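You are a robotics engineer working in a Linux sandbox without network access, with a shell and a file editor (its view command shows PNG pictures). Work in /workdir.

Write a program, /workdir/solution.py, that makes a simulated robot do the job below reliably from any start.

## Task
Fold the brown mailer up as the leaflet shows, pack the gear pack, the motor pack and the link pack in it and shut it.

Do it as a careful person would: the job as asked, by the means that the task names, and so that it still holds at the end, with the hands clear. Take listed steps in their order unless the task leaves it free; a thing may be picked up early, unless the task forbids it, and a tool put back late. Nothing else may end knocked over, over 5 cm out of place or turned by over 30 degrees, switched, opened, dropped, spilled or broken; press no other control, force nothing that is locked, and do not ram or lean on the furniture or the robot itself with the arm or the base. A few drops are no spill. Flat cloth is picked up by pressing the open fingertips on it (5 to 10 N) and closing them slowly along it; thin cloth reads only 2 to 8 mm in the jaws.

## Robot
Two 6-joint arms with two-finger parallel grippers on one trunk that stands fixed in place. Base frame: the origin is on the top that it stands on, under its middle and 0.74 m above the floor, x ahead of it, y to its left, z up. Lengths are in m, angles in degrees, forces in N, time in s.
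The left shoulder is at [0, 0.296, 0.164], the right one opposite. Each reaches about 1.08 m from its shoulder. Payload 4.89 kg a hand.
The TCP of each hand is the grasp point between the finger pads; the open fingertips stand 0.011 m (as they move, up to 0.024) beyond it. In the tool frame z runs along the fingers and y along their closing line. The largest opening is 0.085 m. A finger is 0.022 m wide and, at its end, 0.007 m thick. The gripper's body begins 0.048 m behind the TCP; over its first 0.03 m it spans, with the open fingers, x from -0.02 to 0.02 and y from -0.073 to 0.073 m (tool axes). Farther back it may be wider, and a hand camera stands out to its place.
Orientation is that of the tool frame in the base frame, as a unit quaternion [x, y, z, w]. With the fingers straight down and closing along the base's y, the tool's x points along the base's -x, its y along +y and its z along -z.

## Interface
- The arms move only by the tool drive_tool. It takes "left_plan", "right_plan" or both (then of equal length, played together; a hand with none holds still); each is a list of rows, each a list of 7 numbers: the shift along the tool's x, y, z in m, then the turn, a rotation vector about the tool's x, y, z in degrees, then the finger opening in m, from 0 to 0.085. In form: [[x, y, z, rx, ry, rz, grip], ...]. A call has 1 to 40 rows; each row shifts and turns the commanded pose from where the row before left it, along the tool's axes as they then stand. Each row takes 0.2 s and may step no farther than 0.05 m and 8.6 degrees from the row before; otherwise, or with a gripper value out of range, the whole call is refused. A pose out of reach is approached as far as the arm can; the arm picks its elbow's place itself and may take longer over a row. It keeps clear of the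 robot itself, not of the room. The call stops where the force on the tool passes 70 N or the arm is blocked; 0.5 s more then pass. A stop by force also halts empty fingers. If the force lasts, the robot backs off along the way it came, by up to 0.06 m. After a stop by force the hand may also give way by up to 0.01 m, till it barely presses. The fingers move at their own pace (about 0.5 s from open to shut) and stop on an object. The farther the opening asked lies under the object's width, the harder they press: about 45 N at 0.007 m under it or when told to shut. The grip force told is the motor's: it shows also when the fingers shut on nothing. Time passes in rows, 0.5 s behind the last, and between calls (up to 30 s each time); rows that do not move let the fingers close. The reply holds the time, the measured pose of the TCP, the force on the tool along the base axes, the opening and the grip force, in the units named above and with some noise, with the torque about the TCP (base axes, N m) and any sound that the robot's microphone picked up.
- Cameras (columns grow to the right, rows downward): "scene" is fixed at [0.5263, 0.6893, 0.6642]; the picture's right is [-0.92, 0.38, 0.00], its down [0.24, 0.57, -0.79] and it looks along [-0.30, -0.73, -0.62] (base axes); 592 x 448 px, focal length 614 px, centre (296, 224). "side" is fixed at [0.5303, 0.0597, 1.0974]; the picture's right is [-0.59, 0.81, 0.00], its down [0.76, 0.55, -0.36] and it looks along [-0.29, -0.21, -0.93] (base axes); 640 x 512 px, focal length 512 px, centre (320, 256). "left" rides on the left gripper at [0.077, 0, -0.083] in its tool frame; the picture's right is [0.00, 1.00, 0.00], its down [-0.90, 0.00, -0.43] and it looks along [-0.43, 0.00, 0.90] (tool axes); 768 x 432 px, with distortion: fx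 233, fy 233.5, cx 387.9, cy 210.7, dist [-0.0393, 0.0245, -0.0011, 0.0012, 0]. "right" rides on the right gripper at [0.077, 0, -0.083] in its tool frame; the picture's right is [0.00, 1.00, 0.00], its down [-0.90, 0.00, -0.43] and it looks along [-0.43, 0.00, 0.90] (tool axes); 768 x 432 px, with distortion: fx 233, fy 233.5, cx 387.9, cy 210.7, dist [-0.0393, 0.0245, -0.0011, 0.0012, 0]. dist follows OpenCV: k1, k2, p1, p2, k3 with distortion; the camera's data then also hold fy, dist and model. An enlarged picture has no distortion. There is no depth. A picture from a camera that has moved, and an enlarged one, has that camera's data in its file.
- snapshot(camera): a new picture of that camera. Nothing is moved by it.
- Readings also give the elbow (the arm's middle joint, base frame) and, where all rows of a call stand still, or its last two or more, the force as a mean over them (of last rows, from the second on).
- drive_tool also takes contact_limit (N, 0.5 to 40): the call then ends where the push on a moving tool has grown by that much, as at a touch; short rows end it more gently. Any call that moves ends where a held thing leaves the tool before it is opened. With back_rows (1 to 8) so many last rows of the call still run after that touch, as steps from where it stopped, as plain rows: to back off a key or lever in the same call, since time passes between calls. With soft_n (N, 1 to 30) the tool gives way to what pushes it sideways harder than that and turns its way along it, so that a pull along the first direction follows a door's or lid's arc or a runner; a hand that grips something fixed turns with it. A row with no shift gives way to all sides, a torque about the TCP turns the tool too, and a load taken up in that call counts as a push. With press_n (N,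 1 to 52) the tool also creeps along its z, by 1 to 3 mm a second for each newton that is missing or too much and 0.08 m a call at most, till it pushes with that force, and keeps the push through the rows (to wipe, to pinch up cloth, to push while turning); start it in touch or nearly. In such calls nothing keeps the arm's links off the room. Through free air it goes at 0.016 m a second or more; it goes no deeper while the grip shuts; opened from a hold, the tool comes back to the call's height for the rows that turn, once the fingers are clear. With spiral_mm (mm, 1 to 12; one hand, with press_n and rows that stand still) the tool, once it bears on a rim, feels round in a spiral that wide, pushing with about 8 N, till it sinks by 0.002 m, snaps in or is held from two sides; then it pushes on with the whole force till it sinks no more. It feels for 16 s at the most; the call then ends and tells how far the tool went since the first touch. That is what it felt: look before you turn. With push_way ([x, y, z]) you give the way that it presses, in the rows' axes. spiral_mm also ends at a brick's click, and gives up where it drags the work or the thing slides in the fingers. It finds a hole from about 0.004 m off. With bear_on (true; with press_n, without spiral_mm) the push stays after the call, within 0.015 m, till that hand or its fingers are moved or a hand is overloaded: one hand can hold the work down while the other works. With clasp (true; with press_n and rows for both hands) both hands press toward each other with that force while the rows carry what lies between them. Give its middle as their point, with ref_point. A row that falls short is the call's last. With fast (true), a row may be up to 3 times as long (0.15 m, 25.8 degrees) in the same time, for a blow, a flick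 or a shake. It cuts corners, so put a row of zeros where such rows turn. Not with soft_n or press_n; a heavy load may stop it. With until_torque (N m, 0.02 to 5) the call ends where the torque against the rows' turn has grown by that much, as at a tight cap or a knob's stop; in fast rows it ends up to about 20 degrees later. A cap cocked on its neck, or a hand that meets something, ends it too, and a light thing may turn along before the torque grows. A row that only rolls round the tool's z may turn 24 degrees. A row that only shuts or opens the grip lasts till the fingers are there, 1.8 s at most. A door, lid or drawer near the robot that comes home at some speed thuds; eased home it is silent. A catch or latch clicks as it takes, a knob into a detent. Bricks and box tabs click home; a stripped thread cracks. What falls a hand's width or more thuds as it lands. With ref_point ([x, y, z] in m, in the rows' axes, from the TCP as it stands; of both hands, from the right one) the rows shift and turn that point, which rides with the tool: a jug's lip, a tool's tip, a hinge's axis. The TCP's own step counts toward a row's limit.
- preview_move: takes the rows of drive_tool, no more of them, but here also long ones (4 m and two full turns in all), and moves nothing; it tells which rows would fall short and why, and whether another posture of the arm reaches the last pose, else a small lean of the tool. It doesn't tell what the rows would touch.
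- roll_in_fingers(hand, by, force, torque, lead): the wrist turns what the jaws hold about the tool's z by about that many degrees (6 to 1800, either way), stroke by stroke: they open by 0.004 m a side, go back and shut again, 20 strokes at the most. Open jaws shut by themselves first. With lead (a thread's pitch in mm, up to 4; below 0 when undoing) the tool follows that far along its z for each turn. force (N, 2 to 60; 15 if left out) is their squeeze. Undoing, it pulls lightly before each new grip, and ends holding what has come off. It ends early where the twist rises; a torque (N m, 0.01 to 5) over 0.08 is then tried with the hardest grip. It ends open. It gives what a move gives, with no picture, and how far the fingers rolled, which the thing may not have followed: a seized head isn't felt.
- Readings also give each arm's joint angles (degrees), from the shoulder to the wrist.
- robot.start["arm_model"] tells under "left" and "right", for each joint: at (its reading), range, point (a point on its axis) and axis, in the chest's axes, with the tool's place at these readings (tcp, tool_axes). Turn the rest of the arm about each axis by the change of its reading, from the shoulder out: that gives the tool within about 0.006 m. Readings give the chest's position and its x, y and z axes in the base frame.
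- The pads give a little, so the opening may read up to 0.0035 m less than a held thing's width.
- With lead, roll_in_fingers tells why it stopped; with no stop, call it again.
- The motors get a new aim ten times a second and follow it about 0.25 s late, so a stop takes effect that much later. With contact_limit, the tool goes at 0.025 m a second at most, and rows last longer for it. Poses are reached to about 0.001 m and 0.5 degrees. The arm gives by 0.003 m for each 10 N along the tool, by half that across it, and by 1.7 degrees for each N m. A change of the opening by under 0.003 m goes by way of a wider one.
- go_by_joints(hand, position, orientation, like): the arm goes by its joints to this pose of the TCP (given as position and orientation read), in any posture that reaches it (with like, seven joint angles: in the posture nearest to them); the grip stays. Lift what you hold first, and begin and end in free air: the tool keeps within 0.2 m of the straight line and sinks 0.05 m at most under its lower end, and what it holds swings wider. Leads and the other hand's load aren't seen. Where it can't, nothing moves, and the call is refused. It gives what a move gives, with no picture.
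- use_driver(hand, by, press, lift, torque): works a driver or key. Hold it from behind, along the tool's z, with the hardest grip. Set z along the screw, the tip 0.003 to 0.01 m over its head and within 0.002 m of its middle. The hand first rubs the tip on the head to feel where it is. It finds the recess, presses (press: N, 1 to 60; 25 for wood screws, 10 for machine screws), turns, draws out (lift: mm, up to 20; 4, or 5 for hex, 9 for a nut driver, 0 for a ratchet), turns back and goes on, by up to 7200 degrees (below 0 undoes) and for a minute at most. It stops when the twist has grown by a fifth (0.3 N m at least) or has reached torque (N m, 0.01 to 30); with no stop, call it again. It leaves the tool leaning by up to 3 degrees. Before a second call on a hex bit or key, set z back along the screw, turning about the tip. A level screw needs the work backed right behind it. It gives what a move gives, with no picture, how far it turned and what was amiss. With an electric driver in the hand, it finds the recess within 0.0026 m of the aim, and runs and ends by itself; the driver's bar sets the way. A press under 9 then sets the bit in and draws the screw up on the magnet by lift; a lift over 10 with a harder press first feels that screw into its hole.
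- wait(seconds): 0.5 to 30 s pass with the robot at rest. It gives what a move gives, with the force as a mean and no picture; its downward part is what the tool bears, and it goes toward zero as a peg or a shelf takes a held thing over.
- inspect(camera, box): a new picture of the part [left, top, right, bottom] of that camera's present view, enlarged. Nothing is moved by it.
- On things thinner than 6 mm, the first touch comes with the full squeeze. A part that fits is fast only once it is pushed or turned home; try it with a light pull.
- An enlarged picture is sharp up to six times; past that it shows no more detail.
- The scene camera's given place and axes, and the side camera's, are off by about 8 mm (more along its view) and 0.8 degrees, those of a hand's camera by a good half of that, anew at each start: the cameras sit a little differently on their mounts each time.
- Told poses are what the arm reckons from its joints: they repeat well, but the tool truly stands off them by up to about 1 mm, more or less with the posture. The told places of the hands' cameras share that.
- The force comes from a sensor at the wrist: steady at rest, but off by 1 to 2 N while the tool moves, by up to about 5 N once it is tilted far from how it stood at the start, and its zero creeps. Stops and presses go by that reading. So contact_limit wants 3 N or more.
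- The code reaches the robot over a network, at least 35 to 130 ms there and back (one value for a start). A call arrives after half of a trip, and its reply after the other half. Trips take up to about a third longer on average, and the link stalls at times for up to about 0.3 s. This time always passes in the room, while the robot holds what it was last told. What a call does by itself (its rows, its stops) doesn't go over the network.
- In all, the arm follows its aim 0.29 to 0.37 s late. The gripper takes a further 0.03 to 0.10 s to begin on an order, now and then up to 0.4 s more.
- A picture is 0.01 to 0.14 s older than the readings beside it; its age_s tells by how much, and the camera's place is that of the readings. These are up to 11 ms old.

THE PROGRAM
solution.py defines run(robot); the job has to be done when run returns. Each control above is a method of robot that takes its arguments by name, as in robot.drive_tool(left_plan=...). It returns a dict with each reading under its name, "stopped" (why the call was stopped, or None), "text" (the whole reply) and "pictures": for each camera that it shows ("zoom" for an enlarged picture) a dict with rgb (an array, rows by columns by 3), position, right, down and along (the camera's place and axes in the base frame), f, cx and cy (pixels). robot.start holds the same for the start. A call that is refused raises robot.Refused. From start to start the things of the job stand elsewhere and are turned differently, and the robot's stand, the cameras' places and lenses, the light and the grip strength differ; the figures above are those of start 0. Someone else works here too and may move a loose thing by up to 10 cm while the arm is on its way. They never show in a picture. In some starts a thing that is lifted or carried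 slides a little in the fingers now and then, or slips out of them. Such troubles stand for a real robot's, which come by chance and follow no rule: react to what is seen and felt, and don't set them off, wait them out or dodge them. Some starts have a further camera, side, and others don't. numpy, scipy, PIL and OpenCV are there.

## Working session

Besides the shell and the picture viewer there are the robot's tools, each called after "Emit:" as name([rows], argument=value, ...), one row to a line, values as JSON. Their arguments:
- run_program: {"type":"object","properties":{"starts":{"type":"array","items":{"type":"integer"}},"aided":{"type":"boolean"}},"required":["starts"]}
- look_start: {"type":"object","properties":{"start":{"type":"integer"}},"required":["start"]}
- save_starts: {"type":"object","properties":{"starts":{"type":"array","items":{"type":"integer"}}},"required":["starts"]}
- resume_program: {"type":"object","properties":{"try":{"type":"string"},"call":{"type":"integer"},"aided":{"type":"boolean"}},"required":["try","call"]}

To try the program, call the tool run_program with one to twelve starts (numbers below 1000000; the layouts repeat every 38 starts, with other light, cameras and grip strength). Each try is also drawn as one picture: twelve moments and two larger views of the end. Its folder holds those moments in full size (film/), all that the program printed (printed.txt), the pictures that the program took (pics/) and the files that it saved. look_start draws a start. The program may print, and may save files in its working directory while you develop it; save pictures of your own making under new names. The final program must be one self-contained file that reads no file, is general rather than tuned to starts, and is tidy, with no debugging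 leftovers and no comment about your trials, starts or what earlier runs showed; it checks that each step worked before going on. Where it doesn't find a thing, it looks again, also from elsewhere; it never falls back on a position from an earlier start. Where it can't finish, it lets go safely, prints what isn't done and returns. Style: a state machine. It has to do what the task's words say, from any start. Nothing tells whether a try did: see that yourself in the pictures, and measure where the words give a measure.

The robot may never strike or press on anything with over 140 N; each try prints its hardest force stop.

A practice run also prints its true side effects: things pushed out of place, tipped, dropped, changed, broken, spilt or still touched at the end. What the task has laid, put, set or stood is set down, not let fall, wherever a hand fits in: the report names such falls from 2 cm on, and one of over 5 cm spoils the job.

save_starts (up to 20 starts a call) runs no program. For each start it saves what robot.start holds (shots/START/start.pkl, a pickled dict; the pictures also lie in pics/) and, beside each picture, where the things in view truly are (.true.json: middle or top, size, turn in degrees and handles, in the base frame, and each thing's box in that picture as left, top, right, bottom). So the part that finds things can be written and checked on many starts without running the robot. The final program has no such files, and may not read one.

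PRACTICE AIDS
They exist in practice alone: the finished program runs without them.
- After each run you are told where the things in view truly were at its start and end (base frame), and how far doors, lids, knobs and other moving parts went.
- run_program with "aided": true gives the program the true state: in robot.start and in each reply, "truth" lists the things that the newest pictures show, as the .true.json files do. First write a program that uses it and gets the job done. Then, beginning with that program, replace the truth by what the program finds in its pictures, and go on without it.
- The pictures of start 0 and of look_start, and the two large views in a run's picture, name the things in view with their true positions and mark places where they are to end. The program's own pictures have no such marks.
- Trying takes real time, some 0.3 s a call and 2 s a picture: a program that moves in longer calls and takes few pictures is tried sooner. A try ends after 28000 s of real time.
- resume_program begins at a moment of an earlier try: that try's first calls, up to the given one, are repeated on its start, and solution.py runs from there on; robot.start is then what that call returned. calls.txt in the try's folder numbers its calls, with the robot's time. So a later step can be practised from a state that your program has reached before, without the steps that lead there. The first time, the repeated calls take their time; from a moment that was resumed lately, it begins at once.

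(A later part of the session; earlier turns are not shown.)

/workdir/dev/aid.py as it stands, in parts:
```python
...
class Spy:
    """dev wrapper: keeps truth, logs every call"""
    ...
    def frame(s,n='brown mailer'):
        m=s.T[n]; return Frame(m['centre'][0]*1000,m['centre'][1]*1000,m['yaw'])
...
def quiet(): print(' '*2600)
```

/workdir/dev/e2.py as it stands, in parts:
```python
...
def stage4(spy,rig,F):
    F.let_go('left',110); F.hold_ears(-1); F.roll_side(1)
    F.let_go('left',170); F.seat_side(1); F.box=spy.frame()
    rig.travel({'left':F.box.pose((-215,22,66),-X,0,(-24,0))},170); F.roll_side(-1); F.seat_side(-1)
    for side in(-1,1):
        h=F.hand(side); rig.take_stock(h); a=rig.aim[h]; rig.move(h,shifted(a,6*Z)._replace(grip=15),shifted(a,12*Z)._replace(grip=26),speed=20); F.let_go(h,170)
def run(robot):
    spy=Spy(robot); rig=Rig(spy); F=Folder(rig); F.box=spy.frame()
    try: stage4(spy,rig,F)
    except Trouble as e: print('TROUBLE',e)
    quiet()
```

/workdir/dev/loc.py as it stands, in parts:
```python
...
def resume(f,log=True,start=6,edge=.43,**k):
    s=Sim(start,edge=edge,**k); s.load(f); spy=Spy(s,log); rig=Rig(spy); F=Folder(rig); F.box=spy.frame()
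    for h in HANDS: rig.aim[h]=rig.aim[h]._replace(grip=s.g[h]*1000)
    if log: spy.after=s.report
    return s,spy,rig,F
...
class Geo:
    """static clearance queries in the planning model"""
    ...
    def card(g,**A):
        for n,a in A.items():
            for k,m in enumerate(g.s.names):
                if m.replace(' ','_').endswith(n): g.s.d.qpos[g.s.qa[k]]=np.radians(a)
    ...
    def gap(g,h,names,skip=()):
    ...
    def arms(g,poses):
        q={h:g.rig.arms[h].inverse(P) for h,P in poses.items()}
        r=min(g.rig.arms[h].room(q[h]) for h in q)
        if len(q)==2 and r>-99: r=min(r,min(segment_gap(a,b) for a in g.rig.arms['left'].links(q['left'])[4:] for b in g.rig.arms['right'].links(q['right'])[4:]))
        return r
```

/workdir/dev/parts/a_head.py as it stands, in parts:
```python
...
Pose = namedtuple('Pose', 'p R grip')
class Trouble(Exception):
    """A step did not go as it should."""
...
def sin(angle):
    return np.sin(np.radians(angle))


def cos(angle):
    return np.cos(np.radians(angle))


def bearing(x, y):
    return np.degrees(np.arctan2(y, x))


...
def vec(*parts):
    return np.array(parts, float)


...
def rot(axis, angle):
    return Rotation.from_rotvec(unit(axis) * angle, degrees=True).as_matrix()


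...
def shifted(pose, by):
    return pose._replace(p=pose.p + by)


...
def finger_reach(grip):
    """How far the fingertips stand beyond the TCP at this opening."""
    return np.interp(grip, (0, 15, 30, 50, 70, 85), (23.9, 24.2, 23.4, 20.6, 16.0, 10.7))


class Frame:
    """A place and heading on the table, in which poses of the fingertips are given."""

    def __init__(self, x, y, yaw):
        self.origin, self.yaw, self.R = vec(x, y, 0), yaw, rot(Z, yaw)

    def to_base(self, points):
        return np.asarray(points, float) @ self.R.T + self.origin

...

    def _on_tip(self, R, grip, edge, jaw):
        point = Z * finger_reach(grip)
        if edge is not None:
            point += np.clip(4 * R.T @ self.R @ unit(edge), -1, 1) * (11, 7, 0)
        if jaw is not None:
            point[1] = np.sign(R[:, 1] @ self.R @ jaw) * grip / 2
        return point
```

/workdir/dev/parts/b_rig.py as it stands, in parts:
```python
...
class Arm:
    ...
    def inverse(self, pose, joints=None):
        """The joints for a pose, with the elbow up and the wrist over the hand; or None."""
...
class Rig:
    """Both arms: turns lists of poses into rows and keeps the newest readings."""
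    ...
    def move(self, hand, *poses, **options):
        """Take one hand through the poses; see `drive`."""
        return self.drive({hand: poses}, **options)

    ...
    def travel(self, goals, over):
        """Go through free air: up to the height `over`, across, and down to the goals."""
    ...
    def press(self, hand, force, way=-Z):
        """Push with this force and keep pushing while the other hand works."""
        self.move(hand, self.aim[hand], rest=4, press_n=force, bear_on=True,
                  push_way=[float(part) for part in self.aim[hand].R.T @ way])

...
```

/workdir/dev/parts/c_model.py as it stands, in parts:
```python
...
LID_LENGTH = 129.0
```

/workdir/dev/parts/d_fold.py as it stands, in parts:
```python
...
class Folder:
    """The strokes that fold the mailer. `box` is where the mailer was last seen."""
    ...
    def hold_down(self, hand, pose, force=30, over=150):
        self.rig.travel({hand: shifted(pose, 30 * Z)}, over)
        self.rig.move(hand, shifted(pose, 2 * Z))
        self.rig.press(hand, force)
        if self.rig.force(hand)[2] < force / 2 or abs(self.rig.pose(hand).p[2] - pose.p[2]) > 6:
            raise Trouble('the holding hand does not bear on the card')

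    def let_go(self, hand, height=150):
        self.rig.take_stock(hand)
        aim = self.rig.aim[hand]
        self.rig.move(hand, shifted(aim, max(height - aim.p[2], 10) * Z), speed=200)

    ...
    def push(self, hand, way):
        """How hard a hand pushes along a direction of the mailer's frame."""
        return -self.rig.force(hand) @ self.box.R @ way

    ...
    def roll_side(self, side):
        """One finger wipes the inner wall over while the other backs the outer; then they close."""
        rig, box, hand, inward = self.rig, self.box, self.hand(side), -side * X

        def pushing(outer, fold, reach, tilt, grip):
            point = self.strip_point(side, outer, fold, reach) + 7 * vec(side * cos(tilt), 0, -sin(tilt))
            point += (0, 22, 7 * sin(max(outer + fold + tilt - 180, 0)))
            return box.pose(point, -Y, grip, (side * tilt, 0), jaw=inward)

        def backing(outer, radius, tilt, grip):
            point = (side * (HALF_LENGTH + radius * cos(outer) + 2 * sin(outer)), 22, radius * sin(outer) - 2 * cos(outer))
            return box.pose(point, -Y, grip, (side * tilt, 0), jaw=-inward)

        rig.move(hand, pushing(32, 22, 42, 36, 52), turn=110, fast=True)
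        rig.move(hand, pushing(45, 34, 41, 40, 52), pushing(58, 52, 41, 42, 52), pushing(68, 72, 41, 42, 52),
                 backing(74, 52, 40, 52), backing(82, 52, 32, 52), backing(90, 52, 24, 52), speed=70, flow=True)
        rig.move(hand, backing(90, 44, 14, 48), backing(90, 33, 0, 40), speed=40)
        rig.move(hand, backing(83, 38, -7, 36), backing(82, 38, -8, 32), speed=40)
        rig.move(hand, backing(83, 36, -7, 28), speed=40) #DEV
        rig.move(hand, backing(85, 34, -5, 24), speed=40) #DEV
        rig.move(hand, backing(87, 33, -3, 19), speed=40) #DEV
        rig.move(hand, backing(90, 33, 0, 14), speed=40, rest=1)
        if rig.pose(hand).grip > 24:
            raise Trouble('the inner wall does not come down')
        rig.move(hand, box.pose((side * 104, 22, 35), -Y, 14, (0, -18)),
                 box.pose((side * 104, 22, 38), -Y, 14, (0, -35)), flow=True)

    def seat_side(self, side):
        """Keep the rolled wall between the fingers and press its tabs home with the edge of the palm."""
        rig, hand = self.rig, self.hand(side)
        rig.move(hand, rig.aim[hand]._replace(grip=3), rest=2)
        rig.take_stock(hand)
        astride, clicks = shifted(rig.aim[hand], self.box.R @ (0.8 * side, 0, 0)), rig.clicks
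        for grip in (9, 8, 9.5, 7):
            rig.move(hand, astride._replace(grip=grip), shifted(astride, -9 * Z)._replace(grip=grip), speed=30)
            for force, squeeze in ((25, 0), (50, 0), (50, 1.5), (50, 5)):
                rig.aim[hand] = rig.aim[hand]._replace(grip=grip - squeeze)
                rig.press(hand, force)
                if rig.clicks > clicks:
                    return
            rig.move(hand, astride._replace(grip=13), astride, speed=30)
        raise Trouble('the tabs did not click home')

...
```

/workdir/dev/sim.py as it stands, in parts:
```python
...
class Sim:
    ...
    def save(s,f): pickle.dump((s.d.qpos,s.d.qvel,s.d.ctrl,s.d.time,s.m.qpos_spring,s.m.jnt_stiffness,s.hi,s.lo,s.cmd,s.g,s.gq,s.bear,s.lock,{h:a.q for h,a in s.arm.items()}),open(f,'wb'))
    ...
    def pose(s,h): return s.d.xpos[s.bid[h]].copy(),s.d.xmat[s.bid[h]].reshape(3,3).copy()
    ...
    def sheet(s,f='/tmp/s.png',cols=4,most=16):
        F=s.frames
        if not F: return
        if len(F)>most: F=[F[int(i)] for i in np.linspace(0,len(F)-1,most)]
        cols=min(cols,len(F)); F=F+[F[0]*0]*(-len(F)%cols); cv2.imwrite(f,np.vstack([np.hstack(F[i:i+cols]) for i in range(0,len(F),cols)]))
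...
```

```bash
cd /workdir; W=190 dev/p 1
```

```text
== /workdir/runs/020_start34/
1 262s let_go L(-55.3,0.9,96.5) F(0,1,-1) w30   | brown(328,1,2,-89,0) gear (228,-367,8,108,0) motor(280,397,9,-139,0) link (35,277,8,-103,0) RIW=21 RWT=8 LBE=86 LFE=87 ROW=46 LOW=46 FW=87 L
2 263s hold_ears L(-106.9,5.4,100.1) F(-0,1,1) w85   | RFE=86
3 264s hold_ears L(-107.0,5.2,80.5) F(1,1,0) w85   |
4 269s hold_ears L(-106.7,-0.0,68.8) F(-0,1,6) w59   | brown(328,1,2,-90,0) LBE=87 LFE=89 ROW=45 LOW=42 RBE=88 RFE=88
5 271s hold_ears L(-106.5,-0.6,67.2) F(-1,-5,29) w64   | LBE=88 LOW=41 RBE=88
6 274s roll_side R(227.8,26.3,58.0) F(1,-0,0) w52   | FW=92 BW=92
7 278s roll_side R(86.6,24.2,65.1) F(4,-1,5) w55   | RIW=38 RWT=57 ROW=90 RBE=90 RFE=90
8 280s roll_side R(90.3,24.0,34.0) F(1,-0,-1) w40 stopped in row 4 (right hand): the held thing left the tool; the commanded pose is now the  | RIW=90 RWT=63 LBE=89 LFE=90 BW=91
9 281s roll_side R(90.4,23.8,33.1) F(1,-0,-0) w40   | RIW=87 RWT=61
10 283s roll_side R(99.4,23.8,35.5) F(-2,1,-2) w32   | RIW=97 RWT=60
11 285s roll_side R(100.5,23.9,34.2) F(-1,-1,-1) w28   | RIW=101
12 286s roll_side R(101.1,24.0,33.4) F(-1,-1,1) w23   | RIW=105
13 287s roll_side R(104.4,24.2,33.0) F(0,-0,-1) w19 stopped in row 1 (right hand): the held thing left the tool; the commanded pose is now the  | RIW=115
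14 288s roll_side R(102.5,23.9,32.1) F(0,-0,-1) w19   | RIW=114 RWT=60
15 289s roll_side R(102.5,23.1,33.5) F(-2,-0,-2) w14   | brown(329,1,2,-90,0)
16 292s roll_side R(103.8,22.9,38.2) F(-0,0,0) w14   | RIW=116 RWT=58
17 293s let_go L(-108.6,0.7,83.3) F(0,2,0) w64 stopped in row 3 (left hand): the held thing left the tool; the commanded pose is now the   | brown(328,-1,2,-89,0) RIW=116 RWT=57 LBE=88 LFE=8
18 294s let_go L(-108.0,1.2,151.1) F(1,1,-1) w61   | FW=91
19 300s seat_side R(104.6,22.0,38.0) F(1,0,-1) w9   | brown(328,1,2,-89,0) RIW=120 RWT=60
20 302s seat_side R(104.6,22.2,29.7) F(2,-0,2) w10   | brown(328,0,2,-89,0) RIW=121 RWT=58 BW=90
21 304s seat_side R(104.7,20.6,24.8) F(4,-2,24) w9   | brown(329,0,2,-89,0) RIW=112 RWT=67
22 305s seat_side R(105.0,20.2,21.6) F(-0,1,4) w10 stopped in row 5 (right hand): the held thing left the tool; the commanded pose is now the heard: click, click | RIW=87 RWT=93 BW=90
23 306s seat_side R(104.6,22.3,22.3) F(0,4,13) w10   | brown(328,0,2,-89,0)
24 308s stage4 L(-214.9,20.9,64.7) F(-0,1,0) w0   | brown(328,0,3,-89,1) RIW=86 RWT=94 LBE=86
25 310s roll_side L(-227.1,21.8,56.8) F(0,1,1) w52   | brown(328,1,3,-89,1)
26 313s roll_side L(-86.2,21.1,62.6) F(-2,2,3) w54   | brown(328,1,2,-89,0) LBE=90 LFE=90 LOW=90 LWT=60 LIW=38
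27 314s roll_side L(-89.9,21.6,33.5) F(-1,1,4) w40   | LWT=99 LIW=43
28 316s roll_side L(-98.3,21.7,34.7) F(3,1,-0) w32   | LIW=58
29 317s roll_side L(-99.7,21.7,33.4) F(0,1,1) w28   | LIW=62
30 318s roll_side L(-100.4,21.8,32.5) F(-0,1,3) w26   | LOW=90 LWT=98 LIW=65
31 320s roll_side L(-100.9,21.9,33.5) F(2,2,3) w21   | LWT=84 LIW=82
32 322s roll_side L(-102.1,21.8,33.6) F(1,0,4) w16   | LWT=78 LIW=92
33 323s roll_side L(-102.0,21.9,38.2) F(3,3,2) w17   |
34 325s seat_side L(-103.0,21.6,38.6) F(-1,2,2) w15   | LWT=74 LIW=99
35 327s seat_side L(-103.7,21.6,37.7) F(-0,1,23) w13   | LWT=71 LIW=104
36 328s seat_side L(-103.7,21.5,35.5) F(-1,1,23) w13   |
37 330s seat_side L(-104.5,20.1,23.5) F(-5,-3,48) w11   | LWT=70 LIW=108
38 332s seat_side L(-104.4,19.5,22.6) F(-4,1,47) w11   |
39 333s seat_side L(-104.6,19.4,22.4) F(-4,-4,57) w11   |
40 335s seat_side L(-104.5,21.1,24.6) F(-5,-1,7) w11   | LIW=109
41 336s seat_side L(-104.9,21.9,32.5) F(2,-0,-10) w10   | brown(328,0,5,-89,2) LWT=69 LIW=110
42 339s seat_side L(-105.5,22.0,29.7) F(-7,-0,7) w10   | brown(329,0,2,-89,0) LOW=90 LWT=79 LIW=102
43 341s seat_side L(-105.8,21.7,24.7) F(-8,-1,23) w10  heard: click, click | LWT=85 LIW=96
44 342s stage4 L(-104.0,22.0,28.6) F(-1,1,-2) w26   | LOW=90 LIW=95
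45 343s stage4 L(-106.0,21.5,37.5) F(-1,2,-2) w26   |
46 344s let_go L(-105.9,21.9,150.9) F(-1,1,-2) w26   |
47 346s stage4 R(104.1,20.8,22.6) F(0,4,18) w26   |
48 347s let_go R(103.8,18.4,145.4) F(1,0,-1) w26   | brown(328,0,2,-89,0)
49 348s let_go R(104.2,22.4,151.1) F(1,0,-1) w26   |
```

```bash
cd /workdir && python3 - <<'E'
p='/workdir/dev/parts/d_fold.py'; s=open(p).read()
i=s.index("        rig.move(hand, backing(90, 44, 14, 48)"); j=s.index("        rig.move(hand, box.pose((side * 104, 22, 35)")
s=s[:i]+'''        rig.move(hand, backing(90, 44, 14, 48), backing(90, 33, 0, 40), backing(90, 24, 0, 34), backing(90, 16, 0, 28),
                 speed=40)
        rig.move(hand, *[backing(90, 16, 0, grip) for grip in (23, 18, 13)], box.pose((side * 105, 22, 16), -Y, 3), rest=2)
        if rig.pose(hand).grip > 18:
            raise Trouble('the inner wall does not come down')
        rig.move(hand, box.pose((side * 104, 22, 16), -Y, 14), rest=1)
'''+s[j:]
s=s.replace('''        astride, clicks = shifted(rig.aim[hand], self.box.R @ (0.8 * side, 0, 0)), rig.clicks
''','''        astride = shifted(rig.aim[hand], self.box.R @ (0.8 * side, 0, 0))
''').replace("if rig.clicks > clicks:\n                    return","if rig.clicks and force > 25:\n                    return")
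s=s.replace('''        rig.move(hand, pushing(32, 22, 42, 36, 52), turn=110, fast=True)
''','''        rig.move(hand, pushing(32, 22, 42, 36, 52), turn=110, fast=True)
        rig.clicks = 0
''')
open(p,'w').write(s)
p='/workdir/dev/e.py'; s=open(p).read()
s=s.replace("F.seat_side(1); F.box","F.seat_side(1); rig.press('right',30); F.box")
open(p,'w').write(s)
open('/workdir/dev/e2.py','w').write(s[:s.index('def run')]+'''def run(robot):
    spy=Spy(robot); rig=Rig(spy); F=Folder(rig); F.box=spy.frame()
    try: stage4(spy,rig,F)
    except Trouble as e: print('TROUBLE',e)
    quiet()
''')
E
dev/build dev/e2.py
```

```text
701 solution.py
```

Emit:
resume_program(try="018_start34", call=115, aided=true)

```text
start 34: the program ran to its end; ended at 332 s after 36 calls; force stops 0; side effects: none; picture: runs/021_start34/film.png
truly, at the start (base frame, m): brown mailer middle [0.26, -0.001, 0.002], turned 99.0 degrees; gear pack middle [0.228, -0.367, 0.008], turned 108.0 degrees; brown mailer inside top [0.256, -0.002, 0.003], turned 99.0 degrees; motor pack middle [0.28, 0.397, 0.009], turned -139.0 degrees; link pack middle [0.035, 0.277, 0.008], turned -103.0 degrees; brown mailer left front ear middle [0.382, -0.118, 0.002], turned to -0.0 degrees (shut 90.0, open 0.0); brown mailer front wall middle [0.361, 0.016, 0.002], turned to 0.0 degrees (shut 90.0, open 0.0); brown mailer left outer wall middle [0.283, -0.144, 0.002], turned to 0.0 degrees (shut 90.0, open 0.0); brown mailer left wall top middle [0.289, -0.183, 0.002], turned to 0.0 degrees (shut 90.0, open 0.0); brown mailer left inner wall middle [0.296, -0.222, 0.002], turned to 0.0 degrees (shut 90.0, open 0.0); brown mailer right front ear middle [0.338, 0.149, 0.002], turned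 to -0.0 degrees (shut 90.0, open 0.0)
truly, at the end (base frame, m): brown mailer middle [0.328, 0.001, 0.002], turned -89.0 degrees; gear pack middle [0.228, -0.367, 0.008], turned 108.0 degrees; brown mailer inside top [0.332, 0.001, 0.003], turned -89.0 degrees; link pack middle [0.035, 0.277, 0.008], turned -103.0 degrees; brown mailer right wall top middle [0.33, -0.104, 0.075], turned to 89.5 degrees (shut 90.0, open 0.0); brown mailer left wall top middle [0.327, 0.106, 0.074], turned to 92.5 degrees (shut 90.0, open 0.0); brown mailer left lid wing middle [0.45, 0.127, 0.116], turned to 0.1 degrees (shut 90.0, open 0.0); brown mailer right lid wing middle [0.453, -0.122, 0.116], turned to 0.3 degrees (shut 90.0, open 0.0); brown mailer right inner wall middle [0.33, -0.101, 0.039], turned to 90.0 degrees (shut 90.0, open 0.0); brown mailer right outer wall middle [0.33, -0.108, 0.038], turned to 89.6 degrees (shut 90.0, open 0.0); brown mailer left inner wall middle [0.327, 0.102, 0.038], turned to 87.0 degrees (shut 90.0, open 0.0); brown mailer left outer wall middle [0.327, 0.109, 0.038], turned to 89.6 degrees (shut 90.0, open 0.0); brown mailer right back ear middle [0.369, -0.104, 0.039], turned to 89.6 degrees (shut 90.0, open 0.0); brown mailer left back ear middle [0.366, 0.106, 0.039], turned to 89.6 degrees (shut 90.0, open 0.0); brown mailer right front ear middle [0.294, -0.105, 0.036], turned to 89.6 degrees (shut 90.0, open 0.0); brown mailer left front ear middle [0.291, 0.105, 0.036], turned to 89.6 degrees (shut 90.0, open 0.0)
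truly, parts that move: brown mailer left front ear turns from 90 (shut) to 0 (open) degrees: -0 at the start, -0 to 90 on the way, 89.6 at the end; brown mailer front wall turns from 90 (shut) to 0 (open) degrees: 0 at the start, 0 to 92 on the way, 91 at the end; brown mailer left outer wall turns from 90 (shut) to 0 (open) degrees: 0 at the start, 0 to 90.3 on the way, 89.6 at the end; brown mailer left wall top turns from 90 (shut) to 0 (open) degrees: 0 at the start, 0 to 93.5 on the way, 92.5 at the end; brown mailer left inner wall turns from 90 (shut) to 0 (open) degrees: 0 at the start, 0 to 109.1 on the way, 87 at the end; brown mailer right front ear turns from 90 (shut) to 0 (open) degrees: -0 at the start, -0 to 90 on the way, 89.6 at the end; brown mailer right inner wall turns from 90 (shut) to 0 (open) degrees: 20.6 at the start, 20.5 to 120 on the way, 90 at the end; brown mailer right wall top turns from 90 (shut) to 0 (open) degrees: 7.9 at the start, 7.9 to 90.4 on the way, 89.5 at the end
```

```bash
cd /workdir; W=190 dev/p 1 | tail -n +7
```

```text
6 272s roll_side R(228.5,25.0,58.3) F(1,-0,-0) w52   | LBE=88 FW=92 BW=91
7 276s roll_side R(86.7,23.2,65.5) F(5,0,4) w54   | RIW=39 RWT=56 ROW=90 RBE=90 RFE=90
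8 278s roll_side R(95.8,23.3,18.8) F(1,0,-0) w28 stopped in row 7 (right hand): the held thing left the tool; the commanded pose is now the  | RIW=104 RWT=63 LFE=89
9 279s roll_side R(96.0,23.3,17.4) F(1,-0,-0) w28   | RIW=102 RWT=62 LBE=89
10 281s roll_side R(104.6,23.5,17.2) F(-0,3,1) w9   | RIW=118
11 282s roll_side R(104.2,22.9,17.1) F(-1,0,-1) w15   | RIW=115 RWT=61
12 284s roll_side R(103.7,22.5,39.1) F(-1,-0,1) w15   | RWT=60
13 285s let_go L(-109.2,-2.2,78.7) F(0,0,1) w64 stopped in row 3 (left hand): the held thing left the tool; the commanded pose is now the   | brown(329,-1,2,-90,0) RIW=114 RWT=58 LBE=86 LFE=
14 286s let_go L(-107.7,0.8,151.6) F(-0,0,-0) w62   | brown(328,-1,2,-89,0) RIW=116 FW=91
15 292s seat_side R(104.6,22.1,38.5) F(1,0,-1) w9   | brown(328,1,2,-89,0) RIW=120 RWT=60
16 293s seat_side R(104.9,21.6,32.3) F(2,-1,6) w9   | brown(329,0,2,-89,0) BW=84
17 295s seat_side R(105.3,21.0,24.5) F(4,-2,23) w9   | brown(329,1,2,-89,0) RIW=112 RWT=68
18 297s seat_side R(105.1,20.2,21.3) F(4,-1,47) w10  heard: click, click | brown(329,1,2,-89,1) RIW=93 RWT=87
19 298s stage4 R(105.1,21.1,21.1) F(1,-2,30) w10   | brown(328,1,3,-89,1) RIW=92 RWT=88 BW=85
20 300s stage4 L(-215.0,21.7,66.7) F(0,1,1) w0   | brown(328,1,2,-89,0)
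21 302s roll_side L(-227.5,22.6,58.3) F(-0,1,0) w52   |
22 305s roll_side L(-86.8,22.2,63.7) F(-2,1,2) w54   | LBE=90 LFE=90 LOW=90 LWT=59 LIW=38
23 308s roll_side L(-96.1,21.9,16.1) F(1,1,1) w28   | RIW=91 RWT=89 LWT=93 LIW=69
24 310s roll_side L(-105.4,21.6,17.3) F(-0,-1,7) w9   | LWT=71 LIW=109
25 311s roll_side L(-103.6,21.8,15.9) F(0,1,0) w14   | LWT=75 LIW=105
26 312s roll_side L(-104.1,21.8,38.1) F(-0,1,-1) w14   |
27 318s seat_side L(-105.2,21.9,38.5) F(-4,2,-1) w10   | LWT=76
28 321s seat_side L(-105.0,22.3,28.9) F(-2,1,-1) w10  heard: click, click | RWT=90 LWT=80 LIW=100
29 322s seat_side L(-104.7,22.0,22.1) F(-3,1,23) w11   | RIW=90 LWT=89 LIW=91
30 324s seat_side L(-104.4,20.9,20.6) F(-3,1,49) w11   | LWT=94 LIW=87
31 325s stage4 L(-103.8,20.4,22.1) F(-1,2,16) w26   | brown(329,1,2,-89,0) LWT=93
32 327s let_go L(-105.1,18.6,145.3) F(-1,0,-2) w26   | brown(328,1,2,-89,0) LOW=90
33 328s let_go L(-103.3,21.9,150.2) F(0,1,-2) w26   |
34 329s stage4 R(105.6,22.1,23.5) F(-0,1,2) w26   | ROW=90
35 330s stage4 R(105.0,19.9,33.1) F(1,-0,-1) w26   |
36 332s let_go R(104.9,20.8,150.4) F(2,0,-1) w26   |
```

```bash
cd /workdir
python3 - <<'E'
p='/workdir/dev/parts/a_head.py'; s=open(p).read()
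s=s.replace('''    def _on_tip(self''','''    def swung(self, pose, pivot, angle):
        """The pose turned about a line along this frame's x."""
        R, pivot = rot(self.R[:, 0], angle), self.to_base(pivot)
        return Pose(pivot + R @ (pose.p - pivot), R @ pose.R, pose.grip)

    def _on_tip(self''')
open(p,'w').write(s)
open('/workdir/dev/parts/e_lid.py','w').write('''# ---------------------------------------------------------------- the lid

class Closer(Folder):
    """The strokes that shut the mailer. The lid's angle is 0 upright and 90 shut."""

    HINGE = vec(0, 70, 74.5)
    CREASE = HINGE + LID_LENGTH * Z

    def pinch(self, hand, what):
        self.rig.move(hand, self.rig.aim[hand]._replace(grip=0), rest=1)
        if not 0.8 < self.rig.pose(hand).grip < 6:
            raise Trouble(f'the fingers did not close on {what}')

    def raise_lid(self, side, angle=-48):
        """Take the lid by a wing and stand it upright."""
        rig, box, hand = self.rig, self.box, self.hand(side)

        def at(angle, grip, back=0):
            pose = box.pose(self.HINGE + (side * 128, 0, 78), Z, grip, (side * 55, 0))
            return box.swung(shifted(pose, -back * pose.R[:, 2]), self.HINGE, angle)

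        rig.travel({hand: at(angle, 70, 75)}, 190)
        rig.move(hand, at(angle, 70))
        self.pinch(hand, 'the wing')
        rig.move(hand, *[at(a, 0) for a in np.linspace(angle, 14, 9)], at(0, 0), flow=True)

    def hold_lid(self, side):
        """Reach down over the tuck flap and pinch the upright lid just under it."""
        rig, hand = self.rig, self.hand(side)
        pose = self.box.pose(self.CREASE + (side * 15, 0, -14), side * X, 85)
        rig.travel({hand: shifted(pose, 105 * Z)}, 320)
        rig.move(hand, shifted(pose, 55 * Z))
        rig.move(hand, shifted(pose, 55 * Z)._replace(grip=14),
                 self.box.pose(self.CREASE + (side * 15, 0, -14), side * X, 14), speed=60)
        self.pinch(hand, 'the lid')

    def fold_wing(self, side):
        rig, box, hand = self.rig, self.box, self.hand(side)

        def at(angle, radius=50):
            point = self.HINGE + (side * (97 + radius * cos(angle)), -radius * sin(angle), 82)
            pose = box.pose(point, -Y, 0, (side * 42, np.interp(angle, (0, 160), (18, -22))))
            face = box.R @ (side * sin(angle), cos(angle), 0)
            return shifted(pose, face * (1.5 + np.abs(face @ pose.R) @ (11, 7, 0)))

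        rig.travel({hand: at(-25, 100)}, 190)
        rig.move(hand, at(-25))
        rig.move(hand, *map(at, np.linspace(-20, 167, 20)), speed=70, flow=True, rest=self.SETTING_ROWS)
        bore = self.push(hand, Y) > 2
        rig.move(hand, *map(at, np.linspace(160, 70, 8)), at(55, 100), flow=True)
        if not bore:
            raise Trouble('the wing got away from the fingertip')

    def leave_lid(self, side):
        hand = self.hand(side)
        self.rig.move(hand, self.rig.aim[hand]._replace(grip=40))
        self.let_go(hand, 320)

    def hold_side(self, side):
        """Press on the top of a side wall, outside the way of the lid and its wing."""
        self.hold_down(self.hand(side), self.box.pose((side * 106, -10, 76), -Y, 0, (side * 24, 0), edge=side * X),
                       28, 190)

    def fold_tuck(self, side):
        """The hand that holds the lid moves up on to the tuck flap and turns it down."""
        rig, box, hand = self.rig, self.box, self.hand(side)

        def at(lid, tuck, reach=36, grip=0):
            pose = box.pose(self.CREASE + (side * 15, 0, reach), side * X, grip, (side * 20, 0))
            return box.swung(box.swung(pose, self.CREASE, tuck), self.HINGE, lid)

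        rig.move(hand, rig.aim[hand]._replace(grip=12), shifted(rig.aim[hand], 45 * Z)._replace(grip=12), at(0, 0, grip=12))
        self.pinch(hand, 'the tuck flap')
        rig.move(hand, *[at(-tuck / 3, tuck) for tuck in np.linspace(8, 118, 12)], flow=True, rest=8)
        rig.move(hand, *[at(np.interp(tuck, (62, 118), (0, -39)), tuck) for tuck in np.linspace(110, 62, 7)], flow=True)
        rig.move(hand, at(0, 62, grip=24), at(0, 62, 85, 24))

    def shut(self, side):
        """One finger steers the tuck flap in behind the front wall, the other pushes the lid down."""
        rig, box, hand = self.rig, self.box, self.hand(side)

        def at(lid, tuck, reach, tilt, grip):
            along, down = (vec(0, -sin(a), cos(a)) for a in (lid, lid + tuck))
            point = self.HINGE + LID_LENGTH * along + reach * down + 1.5 * np.cross(down, X)
            return box.pose(point + side * 10 * X, side * X, grip, (0, tilt), jaw=-Y)

        def astride(lid, tuck, reach, behind):
            along, down = (vec(0, -sin(a), cos(a)) for a in (lid, lid + tuck))
            span = -behind * along + 1.5 * np.cross(along - down, X) - reach * down
            return at(lid, tuck, reach, -bearing(*span[1:]), np.linalg.norm(span))

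        start = at(0, 62, 42, 20, 70)
        rig.travel({hand: shifted(start, 35 * Z)}, 280)
        for pose in(start, at(15, 66, 42, 20, 70), at(28, 76, 42, 20, 70), at(36, 90, 40, 15, 66), astride(42, 105, 38, 38), astride(50, 115, 34, 36),
                 astride(60, 115, 30, 36), astride(68, 112, 26, 36), astride(74, 104, 20, 36)):
            rig.move(hand,pose,speed=60)
        for lid in (78,82,86,90,92):
            rig.move(hand, box.pose(self.HINGE+(side*10,-100*sin(lid),100*cos(lid)+1.5), side*X, 40, (0,0), jaw=Y), speed=40)
        rig.move(hand,rig.aim[hand],rest=self.SETTING_ROWS)
        self.let_go(hand)


''')
p='/workdir/dev/e.py'; s=open(p).read()
s=s.replace('def run','''def stage6(spy,rig,F):
    F.box=spy.frame(); F.raise_lid(1); F.hold_lid(-1)
    a=rig.aim['right']._replace(grip=30); rig.move('right',a,shifted(a,-70*a.R[:,2]))
    F.fold_wing(1); F.leave_lid(-1); rig.travel({'left':F.box.pose((-230,90,200),-Y,0,(-40,15))},320)
    F.hold_lid(1); F.fold_wing(-1)
def stage7(spy,rig,F):
    F.box=spy.frame(); F.hold_side(-1); F.fold_tuck(1)
def stage8(spy,rig,F):
    F.shut(1); F.let_go('left')
def run''').replace('Folder(rig)','Closer(rig)')
open(p,'w').write(s)
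E
sed -i 's/F=Folder(rig)/F=Closer(rig)/' dev/loc.py; printf '\n\n' >> dev/parts/d_fold.py
cat > /tmp/t17.py <<'E'
import sys; sys.path.insert(0,'/workdir/dev')
from loc import *
exec(open('/workdir/dev/e.py').read())
s,spy,rig,F=resume('/tmp/st4.pkl',start=34)
s.film_dt=4; s.view=(50,25,400,320,650,(0,.03,.14))
try:
    stage6(spy,rig,F); s.save('/tmp/st6.pkl'); stage7(spy,rig,F); s.save('/tmp/st7.pkl'); stage8(spy,rig,F)
finally: s.sheet()
E
python3 /tmp/t17.py 2>&1 | cut -c1-190 | sed -E 's/(left|right) pad[ab]\|(lid|tuck flap|left wall top) [0-9.]+,? ?//g'
```

```text
1 267s raise_lid R(189.4,159.9,155.5) F(-0,-0,0) w70   | brown(324,0,2,-91,0) gear (-300,0,8,108,0) motor(-300,200,8,-139,0) link (-300,400,8,-103,0) FW=91 BW=91 L=-48 LFE=90 LBE=90 LOW=90 L
2 268s raise_lid R(128.0,128.0,126.7) F(-0,-0,-0) w70   | 
3 270s pinch R(121.3,124.9,124.6) F(2,-0,5) w2   | brown(325,0,2,-92,0) BW=89 L=-48
        pk 0 9.0 right pada|right lid wing 21.0, right padb|right lid wing 30.2  
4 272s raise_lid R(120.8,64.1,152.4) F(0,0,-0) w2   | brown(329,-8,2,-91,1) BW=91 L=-2
        pk 0 8.6 right pada|right lid wing 56.9, right padb|right lid wing 51.1  
5 275s hold_lid L(-22.9,67.4,294.5) F(0,0,-0) w85   | brown(327,-10,2,-90,1) RLW=2
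        pk 17.1 0.4 right pada|right lid wing 43.0, right padb|right lid wing 58.9, right linka|right lid wing 28.8  
6 276s hold_lid L(-22.1,67.4,244.5) F(0,0,-0) w85   | brown(327,-9,3,-90,1)
        pk 4.9 0.4 right pada|right lid wing 31.7, right padb|right lid wing 30.1  
7 278s hold_lid L(-23.3,68.6,189.5) F(0,0,0) w14   | brown(326,-11,2,-89,0)
        pk 3.0 0.6 right pada|right lid wing 26.3, right padb|right lid wing 26.9  
8 279s pinch L(-23.6,64.3,189.7) F(-0,-0,-0) w3   | brown(329,-9,2,-91,0) RLW=-0
        pk 0.5 0.6 right pada|right lid wing 19.7, right padb|right lid wing 20.3,  
9 280s stage6 R(177.2,64.5,192.9) F(0,-0,0) w30   | 
        pk 0.3 5.1 right pada|right lid wing 13.7, right padb|right lid wing 12.4  
10 283s fold_wing R(173.1,119.6,156.5) F(-0,-0,-0) w0   | 
        pk 0.3 6.5  
11 284s fold_wing R(127.8,98.5,156.5) F(-0,-0,-0) w0   | 
        pk 0.3 6.4  
12 291s fold_wing R(43.2,39.2,156.7) F(1,-3,0) w0   | brown(331,-9,2,-91,0) RLW=167
        pk 5.8 6.2 right pada|right lid wing 4.8  
13 293s fold_wing R(155.8,-11.1,156.5) F(0,0,0) w0   | brown(329,-9,2,-91,0) RLW=95
        pk 3.9 8.1 right pada|right lid wing 3.1  
14 294s leave_lid L(-23.0,64.5,191.7) F(-0,0,0) w40   | L=-5 TF=2
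        pk 0.3 0  
15 295s let_go L(-23.0,64.4,298.0) F(-0,0,0) w40   | L=-9 TF=-0
16 298s stage6 L(-237.9,84.8,200.0) F(0,-0,-0) w0   | 
17 301s hold_lid R(7.0,64.4,294.5) F(-0,0,-0) w85   | 
18 302s hold_lid R(7.0,64.4,244.5) F(-0,-0,-0) w85   | 
19 304s hold_lid R(7.0,64.4,189.5) F(0,0,0) w14   | L=-3 TF=1
20 304s pinch R(7.0,65.0,189.7) F(0,0,-0) w3   | brown(329,-8,2,-91,0) L=-1 TF=-0
        pk 0 0.4  
21 306s fold_wing L(-189.6,120.0,156.5) F(0,-0,-0) w0   | 
        pk 26.4 0.3  
22 307s fold_wing L(-144.3,98.9,156.5) F(0,-0,-0) w0   | 
        pk 6.4 0.3  
23 314s fold_wing L(-60.0,39.0,156.7) F(-1,-4,-0) w0   | brown(330,-9,2,-92,0) LLW=161
        pk 7.0 7.4 left padb|left lid wing 6.2  
24 316s fold_wing L(-172.5,-10.3,156.5) F(-0,0,0) w0   | brown(329,-9,2,-91,0) LLW=91
        pk 8.1 4.0 left padb|left lid wing 4.1  
25 318s hold_down L(-99.7,-10.0,108.9) F(-0,-0,0) w0   | LLW=97
        pk 19.2 0.3 left follb|left lid wing 0.4  
26 319s hold_down L(-99.7,-10.0,80.9) F(-0,-0,0) w0   | 
        pk 4.7 0.2 left follb|left lid wing 0.4  
27 320s hold_down L(-100.9,-10.1,78.4) F(1,-0,27) w0   | brown(329,-9,1,-91,0) LLW=96
        pk 26.7 1.0  
28 322s fold_tuck R(14.9,70.1,239.5) F(-0,0,-0) w12   | L=-4 TF=2 LLW=91
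        pk 26.6 4.8 left follb|left lid wing 0.9,  
29 323s pinch R(14.9,70.1,239.7) F(-0,0,-0) w2   | L=-4 TF=2
        pk 26.5 0.2  
30 327s fold_tuck R(14.9,116.9,182.0) F(0,1,4) w2   | brown(328,-9,1,-91,0) BW=86 L=-34 TF=117
        pk 26.8 7.2  
31 329s fold_tuck R(14.9,38.2,220.2) F(-2,0,-0) w2   | brown(329,-9,1,-91,0) BW=91 L=-3 TF=64
        pk 26.9 6.0  
32 330s fold_tuck R(15.3,-5.3,243.4) F(0,-0,0) w24   | L=-13
        pk 26.6 5.2  
33 333s shut R(10.5,66.3,247.6) F(-0,-0,-0) w70   | 
        pk 26.5 11.2  
34 334s shut R(10.5,66.3,212.6) F(-0,-0,0) w70   | TF=65
        pk 26.5 3.7  
35 336s shut R(10.5,31.3,200.0) F(1,8,13) w72   | brown(328,-9,1,-91,0) BW=89 L=2 TF=62
        pk 27.5 19.1 left follb|left lid wing 14.7  
36 337s shut R(10.3,26.1,191.6) F(2,13,1) w74 stopped in row 4: force  | brown(324,-8,2,-94,0) BW=88 L=7 TF=68
        pk 43.1 69.5 left follb|left lid wing 52.7,  
Traceback (most recent call last):
  File "/tmp/t17.py", line 7, in <module>
    stage6(spy,rig,F); s.save('/tmp/st6.pkl'); stage7(spy,rig,F); s.save('/tmp/st7.pkl'); stage8(spy,rig,F)
                                                                                          ~~~~~~^^^^^^^^^^^
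  File "<string>", line 45, in stage8
  File "/workdir/dev/parts/e_lid.py", line 96, in shut
    rig.move(hand,pose,speed=60)
    ~~~~~~~~^^^^^^^^^^^^^^^^^^^^
  File "/workdir/dev/parts/b_rig.py", line 112, in move
    return self.drive({hand: poses}, **options)
           ~~~~~~~~~~^^^^^^^^^^^^^^^^^^^^^^^^^^
  File "/workdir/dev/parts/b_rig.py", line 140, in drive
    raise Trouble(stop)
loc.Trouble: stopped in row 4: force
```

```bash
cd /workdir && python3 - <<'E'
p='/workdir/dev/parts/e_lid.py'; s=open(p).read()
s=s.replace('''        self.rig.move(hand, self.rig.aim[hand]._replace(grip=0), rest=1)
''','''        self.rig.move(hand, regrip(self.rig.aim[hand], 0), rest=2)
''')
s=s.replace("self.box.pose((side * 106, -10, 76), -Y, 0, (side * 24, 0), edge=side * X)","self.box.pose((side * 103.5, -10, 78), side * X, 30, (side * 20, 0), edge=-side * X)")
open(p,'w').write(s)
p='/workdir/dev/parts/a_head.py'; s=open(p).read()
s=s.replace('''class Frame:''','''def regrip(pose, grip):
    """The pose with another opening and the fingertips as far out as before."""
    return Pose(pose.p + pose.R[:, 2] * (finger_reach(pose.grip) - finger_reach(grip)), pose.R, grip)


class Frame:''')
open(p,'w').write(s)
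E
python3 /tmp/t17.py 2>&1 | cut -c1-190 | sed -E 's/(left|right) pad[ab]\|(left wall top|left outer wall) [0-9.]+,? ?//g' | sed -n '/^25 /,$p'
```

```text
25 319s hold_down L(-113.8,-10.0,104.2) F(0,0,-0) w30   | 
        pk 20.2 0.4 right pada|lid 7.9, right padb|lid 7.9, right pada|tuck flap 3.5, right padb|tuck flap 3.5  
26 320s hold_down L(-113.8,-9.9,76.2) F(0,0,-0) w30   | 
        pk 4.4 0.3 right pada|lid 7.8, right padb|lid 7.8, right pada|tuck flap 3.5, right padb|tuck flap 3.4  
27 322s hold_down L(-115.5,-10.1,72.9) F(-3,-0,25) w30   | brown(329,-2,1,-91,0)
        pk 25.8 1.1 right pada|lid 7.8, right padb|lid 7.7, right pada|tuck flap 3.5, right padb|tuck flap 3.5,  
28 323s fold_tuck R(13.6,70.2,239.5) F(0,0,0) w12   | brown(329,-4,1,-91,0) L=-4 TF=1
        pk 24.8 4.5 right pada|lid 7.7, right padb|lid 7.7, right pada|tuck flap 3.5, right padb|tuck flap 3.5,  
29 324s pinch R(13.5,69.9,239.6) F(2,0,0) w2   | L=-3 TF=2
        pk 23.0 1.9 right padb|tuck flap 11.9, right pada|tuck flap 11.9  
30 329s fold_tuck R(12.9,115.5,182.0) F(2,1,4) w2   | brown(330,-6,1,-91,0) BW=87 L=-36 TF=117
        pk 22.4 7.5 right pada|tuck flap 21.0, right padb|tuck flap 27.1, 
31 330s fold_tuck R(12.0,36.5,220.3) F(2,0,0) w2   | brown(331,-6,1,-90,0) BW=90 L=-0 TF=63
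        pk 17.9 7.7 right pada|tuck flap 26.0, right padb|tuck flap 31.8,  
32 331s fold_tuck R(10.3,-6.8,243.4) F(0,-0,0) w24   | brown(331,-7,1,-90,0) L=-11 TF=65
        pk 17.4 5.3 right pada|tuck flap 12.4, right padb|tuck flap 24.5,  
33 334s shut R(4.9,64.8,247.6) F(-0,-0,-0) w70   | brown(331,-8,2,-90,0) BW=91
        pk 16.4 11.2  
34 335s shut R(4.9,64.8,212.9) F(0,-0,1) w70   | TF=78
        pk 0.4 3.7 right pada|tuck flap 0.9  
35 337s shut R(4.3,26.4,195.5) F(0,-0,1) w70   | L=4 TF=82
        pk 0.4 4.2 right pada|tuck flap 1.0,  
36 338s shut R(3.8,-0.6,168.2) F(0,-1,2) w70   | L=22 TF=84
        pk 0.4 3.7 right pada|tuck flap 2.0, right padb|lid 1.8  
37 339s shut R(3.6,-9.3,148.9) F(0,-2,3) w66   | brown(331,-9,2,-90,0) L=33 TF=93
        pk 0.4 4.2 right padb|lid 3.0, right pada|tuck flap 2.7,  
38 340s shut R(3.1,-28.7,141.8) F(1,-2,2) w49   | brown(343,-9,2,-89,0) BW=90 L=48 TF=87
        pk 1.0 4.3 right padb|lid 4.6, right pada|tuck flap 4.3,  
39 341s shut R(2.6,-44.5,130.7) F(0,-2,1) w40   | brown(353,-8,2,-89,0) BW=91 L=56 TF=80
        pk 0.8 4.1 right pada|tuck flap 3.3, right padb|lid 2.9  
40 342s shut R(2.3,-52.7,116.4) F(0,-1,1) w40   | L=64 TF=75
        pk 0.4 4.0 right pada|tuck flap 2.0,  
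41 343s shut R(2.1,-58.1,104.4) F(0,-0,1) w40   | L=70 TF=67
        pk 0.4 3.3 right padb|lid 1.2, right pada|tuck flap 1.3  
42 343s shut R(2.0,-61.8,96.3) F(0,1,1) w40   | L=75 TF=65
        pk 0.3 4.2 right padb|lid 1.3,  
43 344s shut R(1.6,-71.3,97.2) F(0,1,1) w40   | brown(352,-9,6,-89,4) L=79
        pk 0.4 1.7 right padb|lid 1.3,  
44 345s shut R(1.5,-72.4,90.3) F(0,1,1) w40   | brown(352,-9,7,-89,5) L=82
        pk 0.2 3.4 right padb|lid 1.3,  
45 346s shut R(1.5,-72.9,83.9) F(0,1,3) w40   | brown(352,-9,7,-89,4) L=86 TF=62
        pk 0.3 3.5 right padb|lid 2.3,  
46 347s shut R(1.5,-72.0,80.4) F(0,4,14) w41   | brown(352,-9,5,-89,3) L=87 TF=46
        pk 0.2 16.4 right padb|lid 7.7,  
47 347s shut R(1.6,-71.1,78.9) F(0,6,21) w41   | brown(351,-9,4,-89,2) TF=35
        pk 0.2 22.7 right padb|lid 6.7,  
48 352s shut R(1.5,-70.0,77.6) F(0,0,17) w41   | brown(349,-9,1,-89,0) L=88 TF=15
        pk 0.1 21.5 right padb|lid 9.0  
49 353s let_go R(1.5,-69.6,123.2) F(0,0,0) w40   | brown(349,-9,2,-89,0) L=67 TF=25
        pk 0.1 14.5 right padb|lid 8.2  
50 354s let_go R(1.5,-69.9,128.0) F(0,0,0) w40   | L=65 TF=26
        pk 0.1 1.6 right padb|lid 0.5  
51 355s let_go L(-121.7,-26.1,128.0) F(-0,0,0) w30   | brown(349,-10,2,-89,0)
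        pk 10.3 0.4 right padb|lid 0.4,  
```

```bash
cd /workdir && cat > /tmp/t18.py <<'E'
import sys; sys.path.insert(0,'/workdir/dev')
from loc import *
for bx in(328,295):
  box=Frame(bx,0,-90); G=Geo(box); C=Closer
  G.card(front_wall=90,back_wall=90,lid=0,ear=90,outer_wall=90,wall_top=90,inner_wall=90,wing=92)
  top=box.pose(C.CREASE+(15,0,-14),X,0)
  def at(lid,tuck): return box.swung(box.swung(box.pose(C.CREASE+(15,0,36),X,0,(20,0)),C.CREASE,tuck),C.HINGE,lid)
  V=box.pose((10,66,212),X,70,(0,20))
  for cam,nm in((-Y,'up'),(Y,'down'),(-X,'side')):
    for lean in(50,62,75,88):
        P=box.pose((0,68,58),cam if nm=='side' else (Z if nm=='up' else -Z),0 if nm=='side' else 85,(0,lean),edge=-Y); G.hand('left',P); out=[]
        for l in(0,-20,-39): G.card(lid=l); out.append(G.gap('left',['lid','tuck flap'])[0])
        print(bx,nm,lean,round(G.arms({'left':P})),[round(G.arms({'left':P,'right':Q})) for Q in(top,at(-13,39),at(-39,118),V)],out,G.rig.arms['left'].inverse(P))
E
python3 /tmp/t18.py
```

```text
328 up 50 73 [41, 73, 42, 16] [12.6, 0.0, 0.0] [26.7 39.1 83.1 75.4 69.9 17.9]
328 up 62 72 [67, 72, 46, 54] [14.6, 4.1, 0.0] [25.7 46.1 75.6 62.2 67.5 12.7]
328 up 75 71 [71, 71, 46, 71] [15.9, 15.5, 0.0] [25.  54.  67.7 48.1 65.9  6.9]
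328 up 88 23 [23, 23, 23, 23] [7.0, 6.6, 6.1] [24.8 61.1 60.3 33.6 65.2  0.9]
328 down 50 46 [41, 46, 46, 16] [12.6, 12.3, 1.5] [  26.7   39.1   83.1   75.4   69.9 -162.1]
328 down 62 35 [35, 35, 35, 35] [14.6, 14.3, 14.0] [  25.7   46.1   75.6   62.2   67.5 -167.3]
328 down 75 24 [24, 24, 24, 24] [15.9, 15.5, 15.1] [  25.    54.    67.7   48.1   65.9 -173.1]
328 down 88 12 [12, 12, 12, 12] [7.0, 6.6, 6.1] [  24.8   61.1   60.3   33.6   65.2 -179.1]
328 side 50 73 [50, 73, 46, 18] [12.4, 8.9, 0.0] [ 26.4  39.   81.3  73.5  70.1 -72.3]
328 side 62 72 [72, 72, 46, 64] [14.5, 14.1, 7.0] [ 25.3  46.3  73.5  60.2  67.8 -77.5]
328 side 75 72 [72, 72, 46, 72] [15.7, 15.3, 14.9] [ 24.6  54.7  65.   46.1  66.3 -83.2]
328 side 88 24 [24, 24, 24, 24] [10.3, 9.8, 9.3] [ 24.4  62.5  57.2  31.9  65.6 -89.1]
295 up 50 72 [42, 72, 42, 17] [12.6, 0.0, 0.0] [28.  36.1 88.5 78.2 68.9 18.9]
295 up 62 72 [67, 72, 43, 54] [14.6, 4.1, 0.0] [26.9 43.  81.6 65.4 66.4 13.4]
295 up 75 71 [71, 71, 43, 71] [15.9, 15.5, 0.0] [26.2 50.7 74.2 51.6 64.8  7.3]
295 up 88 23 [23, 23, 23, 23] [7.0, 6.6, 6.1] [26.  57.7 67.6 37.5 64.   1. ]
295 down 50 48 [42, 48, 43, 17] [12.6, 12.3, 1.5] [  28.    36.1   88.5   78.2   68.9 -161.1]
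295 down 62 37 [37, 37, 37, 37] [14.6, 14.3, 14.0] [  26.9   43.    81.6   65.4   66.4 -166.6]
295 down 75 25 [25, 25, 25, 25] [15.9, 15.5, 15.1] [  26.2   50.7   74.3   51.6   64.8 -172.7]
295 down 88 12 [12, 12, 12, 12] [7.0, 6.6, 6.1] [  26.    57.7   67.6   37.5   64.  -179. ]
295 side 50 73 [52, 73, 43, 20] [12.4, 8.9, 0.0] [ 27.7  35.9  86.8  76.2  69.1 -71.3]
295 side 62 72 [72, 72, 43, 64] [14.5, 14.1, 7.0] [ 26.5  43.1  79.5  63.4  66.8 -76.8]
295 side 75 71 [71, 71, 43, 71] [15.7, 15.3, 14.9] [ 25.8  51.3  71.9  49.7  65.2 -82.9]
295 side 88 24 [24, 24, 24, 24] [10.3, 9.8, 9.3] [ 25.5  58.9  64.7  35.9  64.5 -89. ]
```

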